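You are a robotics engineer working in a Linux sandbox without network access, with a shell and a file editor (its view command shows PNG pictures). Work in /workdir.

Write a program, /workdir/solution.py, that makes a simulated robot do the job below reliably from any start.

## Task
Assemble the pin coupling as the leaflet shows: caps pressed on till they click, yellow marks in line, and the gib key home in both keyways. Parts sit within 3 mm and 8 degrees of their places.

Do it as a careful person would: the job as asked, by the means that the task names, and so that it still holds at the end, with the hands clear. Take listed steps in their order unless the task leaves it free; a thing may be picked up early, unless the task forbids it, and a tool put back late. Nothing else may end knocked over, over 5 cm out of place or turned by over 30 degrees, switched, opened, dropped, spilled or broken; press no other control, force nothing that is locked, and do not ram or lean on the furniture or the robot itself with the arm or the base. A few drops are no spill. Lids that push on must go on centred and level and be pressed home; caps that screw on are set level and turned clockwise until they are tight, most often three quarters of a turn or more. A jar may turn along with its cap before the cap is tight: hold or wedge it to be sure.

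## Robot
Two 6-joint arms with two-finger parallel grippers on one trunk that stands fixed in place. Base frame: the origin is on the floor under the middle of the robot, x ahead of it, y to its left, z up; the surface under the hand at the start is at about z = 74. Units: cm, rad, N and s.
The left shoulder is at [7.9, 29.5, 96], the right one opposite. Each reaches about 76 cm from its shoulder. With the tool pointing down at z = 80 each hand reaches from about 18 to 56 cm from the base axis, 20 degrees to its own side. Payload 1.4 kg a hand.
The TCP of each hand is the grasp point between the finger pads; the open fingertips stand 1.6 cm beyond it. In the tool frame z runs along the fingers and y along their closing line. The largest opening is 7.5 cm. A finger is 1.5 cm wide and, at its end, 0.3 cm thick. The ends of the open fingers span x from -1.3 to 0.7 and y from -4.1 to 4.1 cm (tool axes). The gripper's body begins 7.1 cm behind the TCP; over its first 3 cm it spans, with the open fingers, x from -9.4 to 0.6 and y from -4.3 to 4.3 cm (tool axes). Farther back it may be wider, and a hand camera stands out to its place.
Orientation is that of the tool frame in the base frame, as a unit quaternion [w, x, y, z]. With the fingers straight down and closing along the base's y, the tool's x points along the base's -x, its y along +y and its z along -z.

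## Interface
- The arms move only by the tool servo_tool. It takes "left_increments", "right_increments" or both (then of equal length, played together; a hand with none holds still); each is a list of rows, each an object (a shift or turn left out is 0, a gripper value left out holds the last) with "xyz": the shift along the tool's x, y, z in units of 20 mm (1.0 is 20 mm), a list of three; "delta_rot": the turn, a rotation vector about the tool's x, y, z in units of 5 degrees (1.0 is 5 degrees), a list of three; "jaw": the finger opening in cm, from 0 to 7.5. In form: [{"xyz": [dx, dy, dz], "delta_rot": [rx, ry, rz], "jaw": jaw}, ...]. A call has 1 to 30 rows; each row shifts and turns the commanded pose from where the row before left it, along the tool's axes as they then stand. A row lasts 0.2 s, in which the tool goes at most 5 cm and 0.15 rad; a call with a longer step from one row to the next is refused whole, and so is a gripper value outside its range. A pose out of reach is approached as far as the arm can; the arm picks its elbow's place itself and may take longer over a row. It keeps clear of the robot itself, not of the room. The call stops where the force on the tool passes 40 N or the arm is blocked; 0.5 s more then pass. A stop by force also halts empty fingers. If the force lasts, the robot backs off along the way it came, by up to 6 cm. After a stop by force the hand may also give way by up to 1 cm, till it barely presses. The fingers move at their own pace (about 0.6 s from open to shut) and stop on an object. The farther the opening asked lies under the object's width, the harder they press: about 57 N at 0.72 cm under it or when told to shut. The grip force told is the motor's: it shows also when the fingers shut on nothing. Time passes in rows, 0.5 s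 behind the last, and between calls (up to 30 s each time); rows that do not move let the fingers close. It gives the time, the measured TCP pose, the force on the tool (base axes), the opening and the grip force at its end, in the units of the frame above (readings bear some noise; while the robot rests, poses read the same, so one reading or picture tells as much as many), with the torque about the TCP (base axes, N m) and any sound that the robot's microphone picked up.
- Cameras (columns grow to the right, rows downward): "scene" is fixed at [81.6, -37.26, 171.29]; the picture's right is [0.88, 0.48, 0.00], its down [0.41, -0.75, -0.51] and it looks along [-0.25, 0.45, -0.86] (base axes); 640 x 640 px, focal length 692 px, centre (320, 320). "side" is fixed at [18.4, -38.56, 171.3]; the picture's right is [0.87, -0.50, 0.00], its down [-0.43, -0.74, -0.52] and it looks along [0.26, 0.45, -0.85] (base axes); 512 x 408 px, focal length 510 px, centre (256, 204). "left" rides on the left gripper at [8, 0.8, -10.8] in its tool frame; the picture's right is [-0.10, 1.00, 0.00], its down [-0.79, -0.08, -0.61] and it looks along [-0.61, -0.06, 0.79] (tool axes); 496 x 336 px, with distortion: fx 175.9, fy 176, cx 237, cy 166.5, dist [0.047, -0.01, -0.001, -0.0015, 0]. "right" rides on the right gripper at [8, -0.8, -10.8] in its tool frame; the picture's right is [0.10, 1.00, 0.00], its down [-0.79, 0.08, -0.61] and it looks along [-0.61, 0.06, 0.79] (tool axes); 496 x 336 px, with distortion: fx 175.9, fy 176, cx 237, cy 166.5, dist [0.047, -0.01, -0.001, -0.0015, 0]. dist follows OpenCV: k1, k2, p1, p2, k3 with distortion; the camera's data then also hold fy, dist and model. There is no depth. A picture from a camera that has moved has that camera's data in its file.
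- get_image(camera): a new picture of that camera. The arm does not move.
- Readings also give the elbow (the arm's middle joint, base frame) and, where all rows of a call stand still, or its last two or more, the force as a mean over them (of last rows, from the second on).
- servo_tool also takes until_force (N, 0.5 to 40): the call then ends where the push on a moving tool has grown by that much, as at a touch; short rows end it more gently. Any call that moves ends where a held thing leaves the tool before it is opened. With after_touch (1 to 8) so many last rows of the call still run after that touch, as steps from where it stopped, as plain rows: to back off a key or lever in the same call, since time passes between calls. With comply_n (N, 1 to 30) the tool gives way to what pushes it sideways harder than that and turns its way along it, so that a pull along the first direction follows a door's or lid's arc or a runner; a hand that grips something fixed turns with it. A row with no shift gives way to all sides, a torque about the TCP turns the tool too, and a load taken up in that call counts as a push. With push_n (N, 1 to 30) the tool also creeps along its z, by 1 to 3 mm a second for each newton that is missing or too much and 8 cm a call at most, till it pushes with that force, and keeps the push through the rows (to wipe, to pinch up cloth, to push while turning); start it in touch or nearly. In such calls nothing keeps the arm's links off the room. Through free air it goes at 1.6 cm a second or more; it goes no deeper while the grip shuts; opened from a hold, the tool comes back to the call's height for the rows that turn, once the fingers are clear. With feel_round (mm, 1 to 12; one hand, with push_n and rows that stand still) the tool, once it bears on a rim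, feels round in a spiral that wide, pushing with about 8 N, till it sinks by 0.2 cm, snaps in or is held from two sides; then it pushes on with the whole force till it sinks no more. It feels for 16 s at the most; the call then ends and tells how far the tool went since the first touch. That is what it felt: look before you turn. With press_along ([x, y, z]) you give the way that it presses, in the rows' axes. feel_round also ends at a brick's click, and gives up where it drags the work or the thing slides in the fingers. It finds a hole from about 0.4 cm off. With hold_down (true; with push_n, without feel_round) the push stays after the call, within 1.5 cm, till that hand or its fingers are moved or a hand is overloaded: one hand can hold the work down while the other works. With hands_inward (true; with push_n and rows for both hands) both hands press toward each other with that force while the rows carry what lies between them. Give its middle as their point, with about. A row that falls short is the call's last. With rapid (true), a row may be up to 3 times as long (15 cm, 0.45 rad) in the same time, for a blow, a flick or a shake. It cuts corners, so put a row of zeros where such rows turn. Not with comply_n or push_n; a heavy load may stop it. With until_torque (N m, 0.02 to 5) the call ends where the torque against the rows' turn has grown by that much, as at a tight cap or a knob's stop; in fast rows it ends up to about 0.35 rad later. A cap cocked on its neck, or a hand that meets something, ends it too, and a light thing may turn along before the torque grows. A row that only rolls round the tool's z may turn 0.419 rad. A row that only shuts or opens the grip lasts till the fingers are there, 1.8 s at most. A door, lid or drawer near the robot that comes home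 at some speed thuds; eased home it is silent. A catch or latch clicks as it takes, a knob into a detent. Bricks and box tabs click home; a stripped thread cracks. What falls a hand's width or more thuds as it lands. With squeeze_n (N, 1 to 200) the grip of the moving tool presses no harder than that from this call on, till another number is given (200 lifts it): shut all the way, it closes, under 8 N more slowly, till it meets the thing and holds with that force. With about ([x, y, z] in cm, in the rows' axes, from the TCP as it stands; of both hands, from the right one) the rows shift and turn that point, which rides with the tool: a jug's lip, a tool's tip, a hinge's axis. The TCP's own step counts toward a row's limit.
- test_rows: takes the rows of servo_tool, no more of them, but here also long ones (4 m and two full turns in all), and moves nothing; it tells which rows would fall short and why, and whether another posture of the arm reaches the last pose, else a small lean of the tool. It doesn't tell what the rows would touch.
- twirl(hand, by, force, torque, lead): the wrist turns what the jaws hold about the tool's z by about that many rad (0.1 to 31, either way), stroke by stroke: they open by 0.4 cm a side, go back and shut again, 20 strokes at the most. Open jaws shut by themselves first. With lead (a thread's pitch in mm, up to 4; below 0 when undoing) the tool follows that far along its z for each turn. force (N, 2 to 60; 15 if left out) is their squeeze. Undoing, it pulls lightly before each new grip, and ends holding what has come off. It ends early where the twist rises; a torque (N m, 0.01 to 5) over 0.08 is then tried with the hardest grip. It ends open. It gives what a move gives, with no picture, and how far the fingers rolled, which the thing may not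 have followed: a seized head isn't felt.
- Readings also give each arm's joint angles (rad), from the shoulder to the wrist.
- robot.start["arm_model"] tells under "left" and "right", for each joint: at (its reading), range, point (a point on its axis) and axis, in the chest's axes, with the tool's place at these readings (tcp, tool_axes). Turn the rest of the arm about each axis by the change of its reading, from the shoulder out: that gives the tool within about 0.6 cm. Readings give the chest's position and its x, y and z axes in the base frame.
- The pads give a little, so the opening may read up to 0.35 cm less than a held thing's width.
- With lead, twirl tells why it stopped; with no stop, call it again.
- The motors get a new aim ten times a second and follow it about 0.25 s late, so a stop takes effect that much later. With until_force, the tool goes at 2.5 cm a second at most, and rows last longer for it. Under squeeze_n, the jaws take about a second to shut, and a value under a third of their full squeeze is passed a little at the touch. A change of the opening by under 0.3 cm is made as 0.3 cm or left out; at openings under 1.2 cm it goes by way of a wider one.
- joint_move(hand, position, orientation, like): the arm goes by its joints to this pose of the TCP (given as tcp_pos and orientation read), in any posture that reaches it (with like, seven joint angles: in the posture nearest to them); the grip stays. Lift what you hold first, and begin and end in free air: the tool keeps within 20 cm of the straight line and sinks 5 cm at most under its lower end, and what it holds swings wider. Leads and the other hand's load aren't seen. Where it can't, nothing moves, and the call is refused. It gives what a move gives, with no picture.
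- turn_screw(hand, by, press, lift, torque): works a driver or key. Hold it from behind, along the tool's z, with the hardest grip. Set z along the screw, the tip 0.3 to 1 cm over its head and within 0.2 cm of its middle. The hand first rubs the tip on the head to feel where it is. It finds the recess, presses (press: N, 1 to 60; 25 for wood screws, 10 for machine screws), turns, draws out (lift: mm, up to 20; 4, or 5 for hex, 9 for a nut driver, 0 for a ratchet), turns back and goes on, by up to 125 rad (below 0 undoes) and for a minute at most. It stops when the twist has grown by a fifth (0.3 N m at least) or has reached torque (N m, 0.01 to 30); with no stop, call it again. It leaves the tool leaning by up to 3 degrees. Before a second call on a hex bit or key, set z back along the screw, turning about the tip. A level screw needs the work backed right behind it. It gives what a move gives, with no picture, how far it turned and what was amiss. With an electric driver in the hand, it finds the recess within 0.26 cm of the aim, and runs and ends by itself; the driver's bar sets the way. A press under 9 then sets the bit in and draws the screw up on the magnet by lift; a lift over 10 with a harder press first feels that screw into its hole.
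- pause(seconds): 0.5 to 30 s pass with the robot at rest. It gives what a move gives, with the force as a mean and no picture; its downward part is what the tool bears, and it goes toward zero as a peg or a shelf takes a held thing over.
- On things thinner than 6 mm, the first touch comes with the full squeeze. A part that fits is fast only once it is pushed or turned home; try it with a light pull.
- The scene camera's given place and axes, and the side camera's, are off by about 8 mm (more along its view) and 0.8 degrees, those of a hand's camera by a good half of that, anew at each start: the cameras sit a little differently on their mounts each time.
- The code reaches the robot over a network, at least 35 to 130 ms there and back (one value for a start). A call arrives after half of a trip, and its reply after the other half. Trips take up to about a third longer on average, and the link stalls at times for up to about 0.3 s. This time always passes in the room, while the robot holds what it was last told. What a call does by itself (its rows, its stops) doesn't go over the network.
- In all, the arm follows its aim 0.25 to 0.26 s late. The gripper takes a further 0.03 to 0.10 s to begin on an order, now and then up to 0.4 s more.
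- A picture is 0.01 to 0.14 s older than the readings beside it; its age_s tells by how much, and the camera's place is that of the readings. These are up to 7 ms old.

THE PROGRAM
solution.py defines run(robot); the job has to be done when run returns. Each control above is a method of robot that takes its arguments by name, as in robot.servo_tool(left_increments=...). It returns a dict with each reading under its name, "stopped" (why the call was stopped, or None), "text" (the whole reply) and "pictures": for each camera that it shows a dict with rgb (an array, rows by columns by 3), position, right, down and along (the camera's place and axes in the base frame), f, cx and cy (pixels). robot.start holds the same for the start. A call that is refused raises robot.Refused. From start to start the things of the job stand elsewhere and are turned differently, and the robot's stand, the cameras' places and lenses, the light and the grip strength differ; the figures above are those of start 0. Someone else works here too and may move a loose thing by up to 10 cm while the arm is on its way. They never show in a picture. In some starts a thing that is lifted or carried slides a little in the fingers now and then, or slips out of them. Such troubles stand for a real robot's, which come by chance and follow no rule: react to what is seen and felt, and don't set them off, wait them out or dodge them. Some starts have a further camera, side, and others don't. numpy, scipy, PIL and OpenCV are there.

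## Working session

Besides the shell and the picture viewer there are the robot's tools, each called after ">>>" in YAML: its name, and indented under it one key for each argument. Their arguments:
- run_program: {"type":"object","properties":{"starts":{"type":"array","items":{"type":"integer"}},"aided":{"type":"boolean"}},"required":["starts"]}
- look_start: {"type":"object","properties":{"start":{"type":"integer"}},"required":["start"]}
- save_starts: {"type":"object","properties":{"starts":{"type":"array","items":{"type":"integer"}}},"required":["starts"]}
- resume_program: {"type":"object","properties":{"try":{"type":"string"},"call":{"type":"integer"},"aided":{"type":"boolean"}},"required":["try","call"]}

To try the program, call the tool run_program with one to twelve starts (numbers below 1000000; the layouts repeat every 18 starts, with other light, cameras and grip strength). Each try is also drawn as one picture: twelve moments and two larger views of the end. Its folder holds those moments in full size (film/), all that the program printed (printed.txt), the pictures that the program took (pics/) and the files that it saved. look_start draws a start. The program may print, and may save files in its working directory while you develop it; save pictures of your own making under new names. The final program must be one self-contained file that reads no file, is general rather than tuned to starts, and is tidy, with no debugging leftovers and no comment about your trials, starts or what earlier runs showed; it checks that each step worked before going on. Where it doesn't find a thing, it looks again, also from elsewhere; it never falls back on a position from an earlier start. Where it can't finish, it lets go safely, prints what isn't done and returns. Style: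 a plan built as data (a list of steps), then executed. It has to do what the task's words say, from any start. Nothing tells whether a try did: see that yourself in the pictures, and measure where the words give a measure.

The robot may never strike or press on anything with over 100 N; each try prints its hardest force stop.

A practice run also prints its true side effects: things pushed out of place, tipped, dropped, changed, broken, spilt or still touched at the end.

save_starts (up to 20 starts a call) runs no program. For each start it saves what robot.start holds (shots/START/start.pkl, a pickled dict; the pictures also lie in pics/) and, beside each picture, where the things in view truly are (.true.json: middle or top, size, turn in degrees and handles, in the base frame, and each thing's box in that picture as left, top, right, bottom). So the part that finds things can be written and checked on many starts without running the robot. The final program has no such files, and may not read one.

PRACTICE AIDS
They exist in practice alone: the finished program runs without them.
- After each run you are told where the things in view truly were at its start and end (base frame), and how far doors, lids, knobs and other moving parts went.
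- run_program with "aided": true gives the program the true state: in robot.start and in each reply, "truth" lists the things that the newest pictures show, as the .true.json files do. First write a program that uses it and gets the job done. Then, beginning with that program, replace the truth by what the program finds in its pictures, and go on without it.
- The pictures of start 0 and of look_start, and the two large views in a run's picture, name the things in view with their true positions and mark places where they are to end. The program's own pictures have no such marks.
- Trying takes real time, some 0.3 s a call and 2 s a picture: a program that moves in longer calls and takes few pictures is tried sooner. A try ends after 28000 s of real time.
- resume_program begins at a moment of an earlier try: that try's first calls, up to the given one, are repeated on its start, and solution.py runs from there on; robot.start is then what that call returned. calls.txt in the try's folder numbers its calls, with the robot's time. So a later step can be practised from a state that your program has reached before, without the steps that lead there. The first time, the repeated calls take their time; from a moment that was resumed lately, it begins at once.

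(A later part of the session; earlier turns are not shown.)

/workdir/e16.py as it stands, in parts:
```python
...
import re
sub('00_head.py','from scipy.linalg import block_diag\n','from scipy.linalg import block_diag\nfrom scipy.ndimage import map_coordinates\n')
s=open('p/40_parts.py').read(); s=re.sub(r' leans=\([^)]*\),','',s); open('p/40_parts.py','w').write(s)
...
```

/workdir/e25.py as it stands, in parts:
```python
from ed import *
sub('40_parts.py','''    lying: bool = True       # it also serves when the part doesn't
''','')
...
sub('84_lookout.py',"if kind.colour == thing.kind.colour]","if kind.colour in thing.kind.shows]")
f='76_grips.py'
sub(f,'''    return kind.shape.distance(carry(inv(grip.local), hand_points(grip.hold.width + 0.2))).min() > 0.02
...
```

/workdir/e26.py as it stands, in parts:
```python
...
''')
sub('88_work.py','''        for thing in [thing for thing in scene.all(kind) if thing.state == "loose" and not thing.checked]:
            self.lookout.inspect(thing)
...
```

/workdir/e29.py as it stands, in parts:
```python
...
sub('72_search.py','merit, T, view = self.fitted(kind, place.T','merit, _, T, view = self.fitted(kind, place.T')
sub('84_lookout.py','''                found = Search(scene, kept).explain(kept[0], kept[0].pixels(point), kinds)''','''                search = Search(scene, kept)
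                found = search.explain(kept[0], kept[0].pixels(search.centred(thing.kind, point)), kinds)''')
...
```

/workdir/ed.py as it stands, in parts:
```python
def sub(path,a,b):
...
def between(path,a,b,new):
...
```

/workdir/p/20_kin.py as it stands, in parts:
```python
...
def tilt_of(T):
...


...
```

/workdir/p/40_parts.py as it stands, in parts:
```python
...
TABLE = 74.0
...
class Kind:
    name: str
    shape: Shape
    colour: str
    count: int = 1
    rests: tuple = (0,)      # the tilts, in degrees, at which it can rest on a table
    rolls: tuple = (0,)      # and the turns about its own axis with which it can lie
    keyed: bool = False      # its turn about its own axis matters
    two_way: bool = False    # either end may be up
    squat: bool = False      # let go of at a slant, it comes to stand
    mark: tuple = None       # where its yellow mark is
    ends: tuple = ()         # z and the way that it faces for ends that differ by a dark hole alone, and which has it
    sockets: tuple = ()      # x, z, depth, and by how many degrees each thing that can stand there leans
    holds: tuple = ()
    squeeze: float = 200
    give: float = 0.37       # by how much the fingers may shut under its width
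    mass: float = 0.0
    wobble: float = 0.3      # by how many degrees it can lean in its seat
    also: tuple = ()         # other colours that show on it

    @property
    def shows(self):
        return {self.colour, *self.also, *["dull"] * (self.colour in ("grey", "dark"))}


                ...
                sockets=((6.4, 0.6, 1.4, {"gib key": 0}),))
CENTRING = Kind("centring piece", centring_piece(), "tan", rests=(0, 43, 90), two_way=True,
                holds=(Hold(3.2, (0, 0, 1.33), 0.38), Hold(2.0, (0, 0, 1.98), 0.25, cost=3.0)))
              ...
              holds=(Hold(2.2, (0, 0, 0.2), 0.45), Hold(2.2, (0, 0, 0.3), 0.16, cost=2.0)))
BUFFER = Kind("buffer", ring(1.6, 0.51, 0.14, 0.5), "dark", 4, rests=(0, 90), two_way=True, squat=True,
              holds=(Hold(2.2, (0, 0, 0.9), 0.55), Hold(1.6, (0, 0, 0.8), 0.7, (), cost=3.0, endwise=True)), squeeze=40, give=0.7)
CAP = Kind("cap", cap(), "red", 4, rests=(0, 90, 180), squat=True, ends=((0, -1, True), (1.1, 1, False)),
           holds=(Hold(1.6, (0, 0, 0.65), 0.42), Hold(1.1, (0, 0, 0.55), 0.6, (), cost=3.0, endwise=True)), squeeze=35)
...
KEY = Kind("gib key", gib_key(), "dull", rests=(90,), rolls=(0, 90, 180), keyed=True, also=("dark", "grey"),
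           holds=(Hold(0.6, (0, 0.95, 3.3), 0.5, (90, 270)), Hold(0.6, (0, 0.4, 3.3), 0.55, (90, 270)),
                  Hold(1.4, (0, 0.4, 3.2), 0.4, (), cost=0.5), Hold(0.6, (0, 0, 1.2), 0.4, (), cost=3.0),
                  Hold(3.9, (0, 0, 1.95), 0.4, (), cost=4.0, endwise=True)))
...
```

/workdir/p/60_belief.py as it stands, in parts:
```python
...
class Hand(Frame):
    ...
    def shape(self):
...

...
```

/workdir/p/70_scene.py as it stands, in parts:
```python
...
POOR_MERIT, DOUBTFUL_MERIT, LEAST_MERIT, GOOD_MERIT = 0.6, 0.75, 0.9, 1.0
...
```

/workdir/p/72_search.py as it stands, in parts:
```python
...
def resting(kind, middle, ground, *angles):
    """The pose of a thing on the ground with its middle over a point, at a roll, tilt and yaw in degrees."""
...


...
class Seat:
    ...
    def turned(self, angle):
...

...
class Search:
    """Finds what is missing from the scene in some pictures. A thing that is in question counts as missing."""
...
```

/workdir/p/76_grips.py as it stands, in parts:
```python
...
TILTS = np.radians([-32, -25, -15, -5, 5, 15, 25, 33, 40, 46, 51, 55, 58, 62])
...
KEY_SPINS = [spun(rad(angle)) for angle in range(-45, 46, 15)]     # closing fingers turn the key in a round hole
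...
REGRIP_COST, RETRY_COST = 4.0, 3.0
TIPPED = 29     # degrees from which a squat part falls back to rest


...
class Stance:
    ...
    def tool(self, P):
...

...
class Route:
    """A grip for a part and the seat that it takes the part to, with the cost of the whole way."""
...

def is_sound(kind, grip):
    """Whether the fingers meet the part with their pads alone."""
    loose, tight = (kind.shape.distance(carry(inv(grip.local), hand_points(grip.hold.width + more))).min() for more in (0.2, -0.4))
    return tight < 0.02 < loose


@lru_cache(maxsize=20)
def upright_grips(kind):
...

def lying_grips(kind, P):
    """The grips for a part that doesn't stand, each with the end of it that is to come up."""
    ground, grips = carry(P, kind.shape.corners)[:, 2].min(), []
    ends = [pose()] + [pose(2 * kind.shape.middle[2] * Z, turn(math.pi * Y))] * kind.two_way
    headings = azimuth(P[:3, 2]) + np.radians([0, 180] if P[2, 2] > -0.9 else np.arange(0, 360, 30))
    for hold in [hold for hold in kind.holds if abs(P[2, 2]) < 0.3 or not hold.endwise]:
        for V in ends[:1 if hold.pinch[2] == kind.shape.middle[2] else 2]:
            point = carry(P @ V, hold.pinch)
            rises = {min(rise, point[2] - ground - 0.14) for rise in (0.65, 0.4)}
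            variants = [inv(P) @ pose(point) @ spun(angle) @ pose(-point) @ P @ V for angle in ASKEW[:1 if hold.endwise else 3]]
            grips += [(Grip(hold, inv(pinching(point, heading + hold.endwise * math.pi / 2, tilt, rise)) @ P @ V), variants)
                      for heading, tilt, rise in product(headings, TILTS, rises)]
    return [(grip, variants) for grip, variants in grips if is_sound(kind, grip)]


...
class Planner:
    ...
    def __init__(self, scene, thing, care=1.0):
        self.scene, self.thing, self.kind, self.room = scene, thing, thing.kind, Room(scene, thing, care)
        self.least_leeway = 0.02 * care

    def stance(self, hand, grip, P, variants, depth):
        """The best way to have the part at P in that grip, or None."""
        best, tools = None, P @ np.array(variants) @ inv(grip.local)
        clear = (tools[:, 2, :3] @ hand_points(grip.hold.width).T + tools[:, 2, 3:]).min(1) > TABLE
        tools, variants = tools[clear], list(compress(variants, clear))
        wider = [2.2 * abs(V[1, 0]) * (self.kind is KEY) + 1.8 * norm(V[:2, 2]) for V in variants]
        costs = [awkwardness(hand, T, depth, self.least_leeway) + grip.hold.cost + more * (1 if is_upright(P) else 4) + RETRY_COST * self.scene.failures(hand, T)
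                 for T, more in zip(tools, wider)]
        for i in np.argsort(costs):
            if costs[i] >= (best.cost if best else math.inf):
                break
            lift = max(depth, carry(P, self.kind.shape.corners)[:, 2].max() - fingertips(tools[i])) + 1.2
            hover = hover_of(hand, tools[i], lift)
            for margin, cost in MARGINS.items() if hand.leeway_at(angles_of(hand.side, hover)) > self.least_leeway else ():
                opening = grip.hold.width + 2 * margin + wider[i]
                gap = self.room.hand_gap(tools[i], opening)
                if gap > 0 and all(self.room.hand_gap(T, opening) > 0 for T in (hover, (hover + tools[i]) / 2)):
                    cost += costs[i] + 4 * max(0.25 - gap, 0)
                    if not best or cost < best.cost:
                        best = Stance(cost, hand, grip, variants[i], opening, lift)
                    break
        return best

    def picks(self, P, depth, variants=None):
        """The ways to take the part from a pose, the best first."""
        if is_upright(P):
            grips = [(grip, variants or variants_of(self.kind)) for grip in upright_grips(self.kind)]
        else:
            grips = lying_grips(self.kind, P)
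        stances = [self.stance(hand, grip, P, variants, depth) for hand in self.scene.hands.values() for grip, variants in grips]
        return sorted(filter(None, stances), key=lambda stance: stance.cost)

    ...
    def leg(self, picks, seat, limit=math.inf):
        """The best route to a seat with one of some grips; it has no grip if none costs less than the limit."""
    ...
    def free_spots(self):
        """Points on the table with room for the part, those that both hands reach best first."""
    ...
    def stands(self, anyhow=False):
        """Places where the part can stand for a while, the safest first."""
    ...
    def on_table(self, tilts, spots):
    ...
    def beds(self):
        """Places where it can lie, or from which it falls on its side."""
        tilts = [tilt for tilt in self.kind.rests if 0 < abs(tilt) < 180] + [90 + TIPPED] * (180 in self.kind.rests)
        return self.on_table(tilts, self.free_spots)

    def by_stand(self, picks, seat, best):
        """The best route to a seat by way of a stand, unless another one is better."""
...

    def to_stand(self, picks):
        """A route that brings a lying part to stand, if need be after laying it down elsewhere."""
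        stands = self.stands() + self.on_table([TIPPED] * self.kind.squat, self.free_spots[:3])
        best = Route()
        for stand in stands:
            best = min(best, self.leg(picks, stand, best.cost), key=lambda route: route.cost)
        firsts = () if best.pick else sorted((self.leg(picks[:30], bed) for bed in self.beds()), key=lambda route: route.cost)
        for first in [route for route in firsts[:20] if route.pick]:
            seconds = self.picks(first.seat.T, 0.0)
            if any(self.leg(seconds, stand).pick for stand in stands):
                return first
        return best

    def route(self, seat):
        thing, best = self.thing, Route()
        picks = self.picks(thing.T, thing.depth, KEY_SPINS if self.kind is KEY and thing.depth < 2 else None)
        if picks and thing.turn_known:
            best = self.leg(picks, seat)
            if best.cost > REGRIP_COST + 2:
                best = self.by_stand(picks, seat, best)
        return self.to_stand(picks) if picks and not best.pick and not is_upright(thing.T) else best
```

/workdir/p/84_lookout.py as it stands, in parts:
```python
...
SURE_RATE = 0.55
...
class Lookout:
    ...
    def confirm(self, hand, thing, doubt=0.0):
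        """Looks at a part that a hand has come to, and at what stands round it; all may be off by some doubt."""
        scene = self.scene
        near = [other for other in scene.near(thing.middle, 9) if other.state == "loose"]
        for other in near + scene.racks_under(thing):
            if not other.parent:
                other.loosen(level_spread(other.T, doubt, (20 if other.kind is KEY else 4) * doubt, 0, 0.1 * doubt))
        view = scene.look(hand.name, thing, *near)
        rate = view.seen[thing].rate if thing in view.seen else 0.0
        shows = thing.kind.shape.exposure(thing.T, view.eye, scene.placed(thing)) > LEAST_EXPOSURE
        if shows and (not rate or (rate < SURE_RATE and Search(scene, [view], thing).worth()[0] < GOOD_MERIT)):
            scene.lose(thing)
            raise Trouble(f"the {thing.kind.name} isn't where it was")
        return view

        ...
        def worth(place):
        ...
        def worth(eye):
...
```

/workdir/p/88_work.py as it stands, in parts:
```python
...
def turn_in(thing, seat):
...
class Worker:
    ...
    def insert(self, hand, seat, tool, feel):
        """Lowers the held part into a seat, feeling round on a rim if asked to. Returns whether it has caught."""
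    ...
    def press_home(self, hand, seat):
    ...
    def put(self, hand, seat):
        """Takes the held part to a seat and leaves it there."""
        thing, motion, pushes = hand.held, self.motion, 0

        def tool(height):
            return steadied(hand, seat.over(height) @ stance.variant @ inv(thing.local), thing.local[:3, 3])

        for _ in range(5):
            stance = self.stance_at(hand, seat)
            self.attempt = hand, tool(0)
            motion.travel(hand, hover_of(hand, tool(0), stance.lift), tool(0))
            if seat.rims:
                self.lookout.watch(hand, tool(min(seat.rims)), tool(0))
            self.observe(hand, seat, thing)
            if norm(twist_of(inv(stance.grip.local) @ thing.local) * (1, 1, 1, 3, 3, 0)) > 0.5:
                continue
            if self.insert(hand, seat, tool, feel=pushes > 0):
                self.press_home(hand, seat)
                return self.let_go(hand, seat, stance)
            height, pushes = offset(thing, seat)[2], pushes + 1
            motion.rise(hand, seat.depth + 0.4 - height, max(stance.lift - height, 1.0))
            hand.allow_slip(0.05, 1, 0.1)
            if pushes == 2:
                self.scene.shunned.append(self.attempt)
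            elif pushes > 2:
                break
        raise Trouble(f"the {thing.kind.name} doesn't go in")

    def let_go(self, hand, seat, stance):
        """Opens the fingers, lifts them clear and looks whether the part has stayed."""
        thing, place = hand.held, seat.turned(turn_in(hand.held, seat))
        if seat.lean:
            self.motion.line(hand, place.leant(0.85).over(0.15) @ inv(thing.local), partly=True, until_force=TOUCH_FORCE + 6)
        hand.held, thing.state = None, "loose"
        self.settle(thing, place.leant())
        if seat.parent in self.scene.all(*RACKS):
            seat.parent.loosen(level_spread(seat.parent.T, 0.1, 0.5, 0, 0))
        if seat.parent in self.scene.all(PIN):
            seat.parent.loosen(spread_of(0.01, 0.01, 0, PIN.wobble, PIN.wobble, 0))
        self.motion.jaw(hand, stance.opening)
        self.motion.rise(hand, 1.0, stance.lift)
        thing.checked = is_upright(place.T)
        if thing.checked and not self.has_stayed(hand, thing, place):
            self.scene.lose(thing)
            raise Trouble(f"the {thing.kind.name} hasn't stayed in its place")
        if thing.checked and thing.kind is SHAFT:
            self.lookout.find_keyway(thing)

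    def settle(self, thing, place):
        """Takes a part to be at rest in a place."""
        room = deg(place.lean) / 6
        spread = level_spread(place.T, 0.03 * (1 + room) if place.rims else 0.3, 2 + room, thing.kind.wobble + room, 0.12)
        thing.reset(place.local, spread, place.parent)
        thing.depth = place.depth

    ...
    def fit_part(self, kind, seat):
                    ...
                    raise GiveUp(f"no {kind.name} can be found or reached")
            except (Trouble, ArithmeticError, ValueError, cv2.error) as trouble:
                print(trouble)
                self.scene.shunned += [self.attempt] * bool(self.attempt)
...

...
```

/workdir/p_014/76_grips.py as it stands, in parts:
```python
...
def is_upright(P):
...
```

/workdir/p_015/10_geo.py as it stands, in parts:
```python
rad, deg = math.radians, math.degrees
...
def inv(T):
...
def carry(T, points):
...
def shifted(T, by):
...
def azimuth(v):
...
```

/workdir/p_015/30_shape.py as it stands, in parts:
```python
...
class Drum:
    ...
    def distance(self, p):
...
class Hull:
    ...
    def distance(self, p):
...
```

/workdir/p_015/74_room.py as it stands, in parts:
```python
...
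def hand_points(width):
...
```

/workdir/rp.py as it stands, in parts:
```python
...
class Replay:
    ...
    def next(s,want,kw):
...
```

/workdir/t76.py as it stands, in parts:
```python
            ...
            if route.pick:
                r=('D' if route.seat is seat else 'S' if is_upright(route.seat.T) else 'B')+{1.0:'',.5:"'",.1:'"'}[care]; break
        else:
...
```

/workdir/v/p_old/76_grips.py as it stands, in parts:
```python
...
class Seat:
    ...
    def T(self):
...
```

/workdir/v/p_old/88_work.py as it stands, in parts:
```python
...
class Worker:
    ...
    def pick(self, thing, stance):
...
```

```bash
cd /workdir; cat > e31.py <<'EOF'
from ed import *
sub('40_parts.py','''    squat: bool = False      # let go of at a slant, it comes to stand''','''    slant: float = 0.0       # degrees from which it falls back to stand; such a part is stood up before it is fitted''')
sub('40_parts.py','two_way=True, squat=True,','two_way=True, slant=29,')
sub('40_parts.py','rests=(0, 90, 180), squat=True,','rests=(0, 90, 180), slant=29,')
sub('40_parts.py','rests=(0, 43, 90), two_way=True,','rests=(0, 43, 90), two_way=True, slant=15,')
sub('76_grips.py','''TIPPED = 29     # degrees from which a squat part falls back to rest
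''','''STEEPEST = rad(63)     # tilt of the fingers, unless there is no other way
PLAY_ALONG = 0.3       # by which the fingers may miss their place along a part that lies
TOPPLE = 104           # the tilt from which a cap that is upside down falls on its side
''')
between('76_grips.py','def is_sound(kind, grip):','@lru_cache(maxsize=20)','''def is_sound(kind, grip, play=0.0):
    """Whether the fingers meet the part with their pads alone, also with some play along it."""
    def gap(more, along=0.0):
        return kind.shape.distance(carry(inv(grip.local), hand_points(grip.hold.width + more)) + along * Z).min()
    return gap(-0.4) < 0.02 < min(gap(0.2, along) for along in {-play, 0.0, play})


''')
sub('76_grips.py','def lying_grips(kind, P):','def lying_grips(kind, P, play):')
sub('76_grips.py','for grip, variants in grips if is_sound(kind, grip)]','for grip, variants in grips if is_sound(kind, grip, play * (not grip.hold.endwise))]')
sub('76_grips.py','''        self.least_leeway = 0.02 * care
''','''        self.least_leeway, self.play, self.steepest = 0.02 * care, PLAY_ALONG * care, STEEPEST / care
''')
sub('76_grips.py','''        clear = (tools[:, 2, :3] @ hand_points(grip.hold.width).T + tools[:, 2, 3:]).min(1) > TABLE
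''','''        lowest = (tools[:, 2, :3] @ hand_points(grip.hold.width).T + tools[:, 2, 3:]).min(1)
        clear = [height > TABLE and tilt_of(T) < self.steepest for height, T in zip(lowest, tools)]
''')
sub('76_grips.py','lying_grips(self.kind, P)','lying_grips(self.kind, P, self.play)')
sub('76_grips.py','[90 + TIPPED] * (180 in','[TOPPLE] * (180 in')
between('76_grips.py','    def to_stand(self, picks):',None,'''    def to_stand(self, picks):
        """The best route that brings a lying part to stand."""
        best = Route()
        for stand in self.stands() + self.on_table([self.kind.slant] * bool(self.kind.slant), self.free_spots[:3]):
            best = min(best, self.leg(picks, stand, best.cost), key=lambda route: route.cost)
        return best

    def by_bed(self, picks, seat):
        """A route that lays a part down elsewhere, from where it can be brought to a seat or to stand."""
        firsts = sorted((self.leg(picks[:30], bed) for bed in self.beds()), key=lambda route: route.cost)
        for first in [route for route in firsts[:20] if route.pick]:
            seconds = self.picks(resting(self.kind, first.seat.T[:3, 3], TABLE, 0, 90, deg(azimuth(first.seat.T[:3, 2])))
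                                 if self.kind is CAP else first.seat.T, 0.0)
            if (self.thing.turn_known and self.leg(seconds, seat).pick) or self.to_stand(seconds).pick:
                return first
        return Route()

    def route(self, seat):
        """The first part of the best way to a seat."""
        thing, lies = self.thing, not is_upright(self.thing.T)
        picks = self.picks(thing.T, thing.depth, KEY_SPINS if self.kind is KEY and thing.depth < 2 else None)
        best = self.to_stand(picks) if lies and self.kind.slant else Route()
        if picks and not best.pick and thing.turn_known:
            best = self.leg(picks, seat)
            if best.cost > REGRIP_COST + 2:
                best = self.by_stand(picks, seat, best)
        if picks and not best.pick and lies:
            best = self.to_stand(picks)
        return self.by_bed(picks, seat) if picks and not best.pick and lies else best
''')
sub('84_lookout.py','''        if shows and (not rate or (rate < SURE_RATE and Search(scene, [view], thing).worth()[0] < GOOD_MERIT)):''',
'''        if shows and rate < SURE_RATE and ((not rate and is_upright(thing.T)) or Search(scene, [view], thing).worth()[0] < GOOD_MERIT):''')
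sub('88_work.py','''        thing, place = hand.held, seat.turned(turn_in(hand.held, seat))
''','''        thing, place = hand.held, seat.turned(turn_in(hand.held, seat))
        if not seat.rims:
            place.local = shifted(place.local, (thing.T - place.T)[:3, 3] * (1, 1, 0))
''')
sub('88_work.py','thing.checked = is_upright(place.T)','thing.checked = place.T[2, 2] > 0.99')
sub('88_work.py','if place.rims else 0.3, 2 + room','if place.rims else 0.5, 2 + room')
sub('88_work.py','''                self.press_home(hand, seat)
                return self.let_go''','''                if TILTS[0] - rad(4) < tilt_of(hand.T) < STEEPEST:
                    self.press_home(hand, seat)
                return self.let_go''')
sub('88_work.py','''            except (Trouble, ArithmeticError, ValueError, cv2.error) as trouble:
''','''            except GiveUp:
                raise
            except Exception as trouble:
''')
EOF
cat ed.py; cat dev/log.py | head -60
```

```text
def sub(path,a,b):
    path='/workdir/'+(path if '/' in path else 'p/'+path); s=open(path).read(); assert a in s,(path,a); open(path,'w').write(s.replace(a,b,1))
def between(path,a,b,new):
    path='/workdir/'+(path if '/' in path else 'p/'+path); s=open(path).read(); i=s.index(a); j=s.index(b,i) if b else len(s); open(path,'w').write(s[:i]+new+s[j:])
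LOG = open("log.txt", "a") if "OFFLINE" not in globals() else sys.stdout
DEV = {}
def log(*a):
    r = DEV["robot"]
    print(f"[{r.n} {r.clock:.0f}s]", *a, file=LOG, flush=True)
def _wrap(cls, name, before=None, after=None):
    f = getattr(cls, name)
    def g(self, *a, **k):
        if before: before(self, *a, **k)
        r = f(self, *a, **k)
        if after: after(self, r, *a, **k)
        return r
    setattr(cls, name, g)
def _sig(t, o): return np.sqrt(np.diag(t.doubt(o)))[:3] * 10
def _st(T): return f"tilt {deg(tilt_of(T)):.0f} head {deg(wrap(azimuth(T[:3, 1]) - math.pi / 2)):.0f}"
_wrap(Worker, "grasp", before=lambda s, t, st: log("PICK", t.kind.name, t.T[:3, 3], "lying" * (not is_upright(t.T)), st.hand.name, _st(st.tool(t.T)), "open", round(st.opening, 2), "cost", round(st.cost, 1)),
      after=lambda s, r, t, st: log(" picked w", st.hand.width, "grip err mm/deg", twist_of(inv(st.grip.local) @ t.local) * ([10] * 3 + [57.3] * 3)))
_wrap(Worker, "put", before=lambda s, h, seat: log("PUT", h.held.kind.name, seat.T[:3, 3], seat.rims, seat.parent and seat.parent.kind.name))
_wrap(Worker, "judge", after=lambda s, r, se, t, p: log(" judge", round(r, 2), [round(float(Search(s.scene, [v], t).worth()[0]), 2) for v in se], "at", offset(t, p) * 10, "lean", round(deg(angle_between(t.T[:3, 2], Z)))))
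_wrap(Worker, "insert", after=lambda s, r, h, *a, **k: log(" insert ->", r, k))
_wrap(Worker, "press_again", before=lambda s, t, seat: log("AGAIN", t.kind.name, offset(t, seat) * 10))
_wrap(Lookout, "confirm", after=lambda s, v, h, t, *a: log("  confirm", t.T[:3, 3], "rate/sur", t in v.seen and (round(float(v.seen[t].rate), 2), round(float(v.seen[t].surprise), 1)), "sig", _sig(t, h)))
_wrap(Lookout, "find_keyway", after=lambda s, r, t: log(" KEYWAY", round(deg(azimuth(t.T[:3, 1])), 1), "base", round(deg(azimuth(s.scene.all(BASE)[0].T[:3, 1])), 1)))
def _obs(s, views, h, seat, t):
    o = inv(seat.T) @ t.T
    log("  obs off", seat.T[:3, :3] @ o[:3, 3] * 10, "lean", round(deg(angle_between(o[:3, 2], Z)), 1), ("yaw %.1f" % deg(azimuth(o[:3, 0]))) * t.kind.keyed, "sig", _sig(t, seat.parent),
        " | ".join(" ".join(f"{x.kind.name[:3]}:{f.rate:.2f}/{f.surprise:.0f}" for x, f in v.seen.items() if x in (t, seat.parent) or x.kind is BASE) for v in views))
_wrap(Worker, "observe", after=_obs)
def _call(s, _, h, rows, **k):
    r = DEV["robot"].last
    extra = [l for l in r["text"].split("\n") if not l.split(":")[0].strip() in r and l.strip() and "joints allow" not in l]
    new = {k: v for k, v in r.items() if k not in DEV["robot"].start and k != "stopped" and "allow" not in k and "mean" not in k and "so far" not in k}
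    if r["stopped"] or extra or new or "push_n" in k: log("   STOP", k, str(r["stopped"])[:260].replace("the force on the tool changed by as much as was asked; the commanded pose now lies on the row's line, as far along as the tool got", "force"), "F", h.force - h.idle, [e[:200] for e in extra[:4] if e != r["stopped"]], new)
_wrap(Motion, "call", after=_call)
_wrap(Lookout, "watch", after=lambda s, r, h, T, *a: log("  watch from", s.motion.other(h).camera.T[:3, 3] - T[:3, 3], h.name, _st(T)))
def _things(s, r, *a, **k): log("SEARCHED", [(t.kind.name[:6], t.T[:2, 3].round().astype(int).tolist(), round(float(t.merit), 1)) for t in s.scene.things if t.state != "seated"])
_wrap(Lookout, "search", after=_things)
def _found(s, t, v, uv, kinds):
    if len(s.views) <= 3 and s.scene.all(LEAFLET) or t and not t.checked:
        log(" FOUND" if len(s.views) > 3 else " INSPECTED", t and (t.kind.name, t.middle, "axis", t.T[:3, 2], round(float(t.merit), 2), [round(float(v.seen[t].rate), 2) if t in v.seen else None for v in s.views[:3]]))
_wrap(Search, "explain", after=_found)
_wrap(Scene, "forget", before=lambda s, t: log("   forget", t.kind.name, t.T[:3, 3]))
_wrap(Scene, "mind_slide", after=lambda s, r, v, h: r and log("   SLIP", h.held.kind.name, "own" * (v.frame is h.camera)))
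import builtins
def print(*a, **k):
    if not k and a and isinstance(a[0], Exception) and not isinstance(a[0], (Trouble, GiveUp)): log("   ERROR", traceback.format_exc())
    builtins.print(*a, **k)
_init = Trouble.__init__
Trouble.__init__ = lambda s, *a: (_init(s, *a), log("   TROUBLE", *a))[0]
if "STEPS" in globals(): PLAN = PLAN[:STEPS]
_SHARED = {f"{k.name}{i}": x for k in FIXTURES + PARTS + (LEAFLET,) for i, x in enumerate((k, *k.holds))}
_SHARED.update({c.__name__: c for c in (Worker, Scene, Motion, Lookout, Belief, Frame, Thing, Hand, Seat)})
def save_state(worker, done, path):
    p = pickle.Pickler(open(path, "wb")); ids = {id(v): k for k, v in _SHARED.items()}; ids[id(DEV["robot"])] = "robot"
    p.persistent_id = lambda o: ids.get(id(o)); p.dump((worker, done))
def load_state(f):
    p = pickle.Unpickler(f); p.persistent_load = lambda k: DEV["robot"] if k == "robot" else _SHARED[k]
    return p.load()
_carry = carry_out
def carry_out(worker, step, done):
```

```bash
cd /workdir; cat >> e31.py <<'EOF'
between('76_grips.py','    def to_stand(self, picks):',None,'''    def to_seat(self, picks, seat):
        """The best route to a seat, by way of a stand if that is better."""
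        best = self.leg(picks, seat) if self.thing.turn_known else Route()
        return self.by_stand(picks, seat, best) if self.thing.turn_known and best.cost > REGRIP_COST + 2 else best

    def to_stand(self, picks):
        """The best route that brings a lying part to stand."""
        best = Route()
        for stand in self.stands() + self.on_table([self.kind.slant] * bool(self.kind.slant), self.free_spots[:3]):
            best = min(best, self.leg(picks, stand, best.cost), key=lambda route: route.cost)
        return best

    def to_bed(self, picks, seat):
        """A route that lays a part down elsewhere, from where it can be brought to a seat or to stand."""
        firsts = sorted((self.leg(picks[:30], bed) for bed in self.beds()), key=lambda route: route.cost)
        for first in [route for route in firsts[:20] if route.pick]:
            seconds = self.picks(first.seat.T, 0.0)
            if (self.thing.turn_known and self.leg(seconds, seat).pick) or self.to_stand(seconds).pick:
                return first
        return Route()

    def route(self, seat):
        """The first stretch of the best way to a seat."""
        thing = self.thing
        picks = self.picks(thing.T, thing.depth, KEY_SPINS if self.kind is KEY and thing.depth < 2 else None)
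        ways = [partial(self.to_seat, picks, seat)]
        if not is_upright(thing.T):
            ways.insert(0 if self.kind.slant else 1, partial(self.to_stand, picks))
            ways.append(partial(self.to_bed, picks, seat))
        return next((route for route in (way() for way in ways if picks) if route.pick), Route())
''')
sub('00_head.py','lru_cache','lru_cache, partial')
sub('./t76.py',"""'S' if is_upright(route.seat.T) else 'B')""","""'S' if route.seat.T[2,2]>.8 else 'B')+f"{deg(tilt_of(route.pick.tool(th.T))):.0f}" """)
EOF
python3 e31.py; cat p/00_head.py; (python3 t76.py 24 pin "gib key" shaft > v/r1.txt &  python3 t76.py 24 cap@90 cap@180 buffer "centring piece@43" "centring piece@90" > v/r2.txt; wait); cat v/r1.txt v/r2.txt
```

```text
"""Assembles the pin coupling in the leaflet's order.

One Kalman filter holds the poses of all things and cameras and the arms' own errors. It is fed by
fitting the things' outlines to the pictures. Each part is gripped, lined up over its seat by sight,
pushed home and looked at again before the next step. Lengths are in cm, angles in rad.
"""
import math
from contextlib import contextmanager
from dataclasses import dataclass, replace
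from functools import cached_property, lru_cache, partial
from itertools import compress, islice, permutations, product, takewhile

import cv2
import numpy as np
from scipy.linalg import block_diag
from scipy.ndimage import map_coordinates
from scipy.spatial import ConvexHull
from scipy.spatial.distance import cdist
from scipy.spatial.transform import Rotation

pin  63s D40 B25 D40 D51 B25" D46 D46 B33 D33 B-5 B15 B25 B25" D46 D46 B46 B-5 D46 B25 B5 D40 D40 B25 D46
gib key  37s B40 S51 D55 D15 B40 B25 x(6:62,5 g2.9) S51 B5 B33 S46 S55 B33 S-32 S46 B25 D55 B40 B40 B25 B40 D55' S46 x(23:64,-1 g4.0)
shaft  64s B15 S55 B51 S33 S46 B25 S51 B25 S51 S46 S40 S51 S46 S51 S40" S40 S46 S51 S51 B25' S-32 S46 S51 S51
cap 90 84s B33 S-15 B25 S-15 x(4:62,-23 g0.0) S25 S-15 S-15 S-15 S51 B15 B51' B46 S-15 S-15 B15 B33 S33 B15 S-15 B15 B33 S46 B25"
cap 180 157s B46' B40 B51 B40 x(4:62,-23 g0.0) B40 B33" B33" B33" B51 B33" B51 B51 B33" B40 B40 B51 B40 B33" B33" B40 B51 B33" B51
buffer  69s S46 S40 S46 S-15 S46 S46 S-15 S-15 S-15 S-15 S46 S40 S46 S-15 S46 S46 S51 S46 S46 S-15 B15 S46 S-15 S40
centring piece 43 58s S5 S15 S15 S5 S33 S33 S40 S33 S25" B46 S15 S5 S-5 S40 S5 S33 B40" S33 x(18:70,18 g1.7) S33 S33 B33 S25 S5
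centring piece 90 63s S55 S46 S40 S46 S46 S46 S55 S46 B25 S46 S46 S55 S33 S55 S46 S40 B40 S33 S46 S51 S46 S33 S46 S33
```

```bash
cd /workdir; cat t67.py | head -30; (timeout 550 python3 t67.py 015_start90 015_start91 015_start92 015_start93 015_start94 015_start95 > v/r1.txt 2>&1 & timeout 550 python3 t67.py 015_start96 015_start98 015_start99 015_start100 015_start103 015_start105 > v/r2.txt 2>&1; wait); cat v/r1.txt v/r2.txt | cut -c1-400
```

```text
"replay the first survey with the present program; report against truth"
import sys,rp,io,time
from off import report,np,deg,twist_of,inv,mount_of,load,source
import off
for run in sys.argv[1:]:
    ns=rp.replay('runs/'+run,10**9,src=source(['rec','log']))
    rob=ns['ROBOT']; ns['DEV']['robot']=rob
    # tolerate a different number of moves: serve pictures by camera
    w=ns['Worker'](rob); sur=[]
    look=ns['Scene'].look
    def hook(S,c,*a,**k):
        v=look(S,c,*a,**k); sur.extend(f.surprise for t,f in v.seen.items() if c in S.hands); return v
    ns['Scene'].look=hook
    t=time.time()
    try: ns['find_base'](w)
    except rp.End: print(run,'ended at',rob.n); continue
    truth=[]
    for _,_,r in load('runs/'+run)[:rob.n+1]:
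        for x in r.get('truth') or []:
            if not any(o['name']==x['name'] and np.linalg.norm(np.subtract(o['centre'],x['centre']))<.3 for o in truth): truth.append(x)
    K={k.name:k for k in off.FIXTURES+off.PARTS+(off.LEAFLET,)}
    for th in w.scene.things: th.kind=K[th.kind.name]
    print(run[4:],'%.0fs'%(time.time()-t),'sur %.1f'%np.mean(sur),[h.finger_looks for h in w.scene.hands.values()],report(w.scene,truth),flush=True)
DIVERGED at 2 get_image {'camera': 'left'} servo_tool
015_start90 ended at 2
start91 23s sur 1.4 [6, 6] worst 0.33 lack {} [] low [('pin', 1.06)]
DIVERGED at 2 get_image {'camera': 'left'} servo_tool
015_start92 ended at 2
DIVERGED at 3 get_image {'camera': 'left'} servo_tool
015_start93 ended at 3
DIVERGED at 19 get_image {'camera': 'right'} servo_tool
015_start94 ended at 19
DIVERGED at 19 get_image {'camera': 'right'} servo_tool
015_start95 ended at 19
start96 19s sur 1.3 [6, 6] worst 0.23 lack {} [] low []
DIVERGED at 9 get_image {'camera': 'left'} servo_tool
015_start98 ended at 9
start99 21s sur 1.6 [6, 6] worst 0.17 lack {} [] low []
start100 21s sur 1.3 [6, 6] worst 0.53 lack {} ['yaw gib key -5'] low []
DIVERGED at 12 get_image {'camera': 'left'} servo_tool
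015_start103 ended at 12
DIVERGED at 20 get_image {'camera': 'right'} servo_tool
015_start105 ended at 20
```

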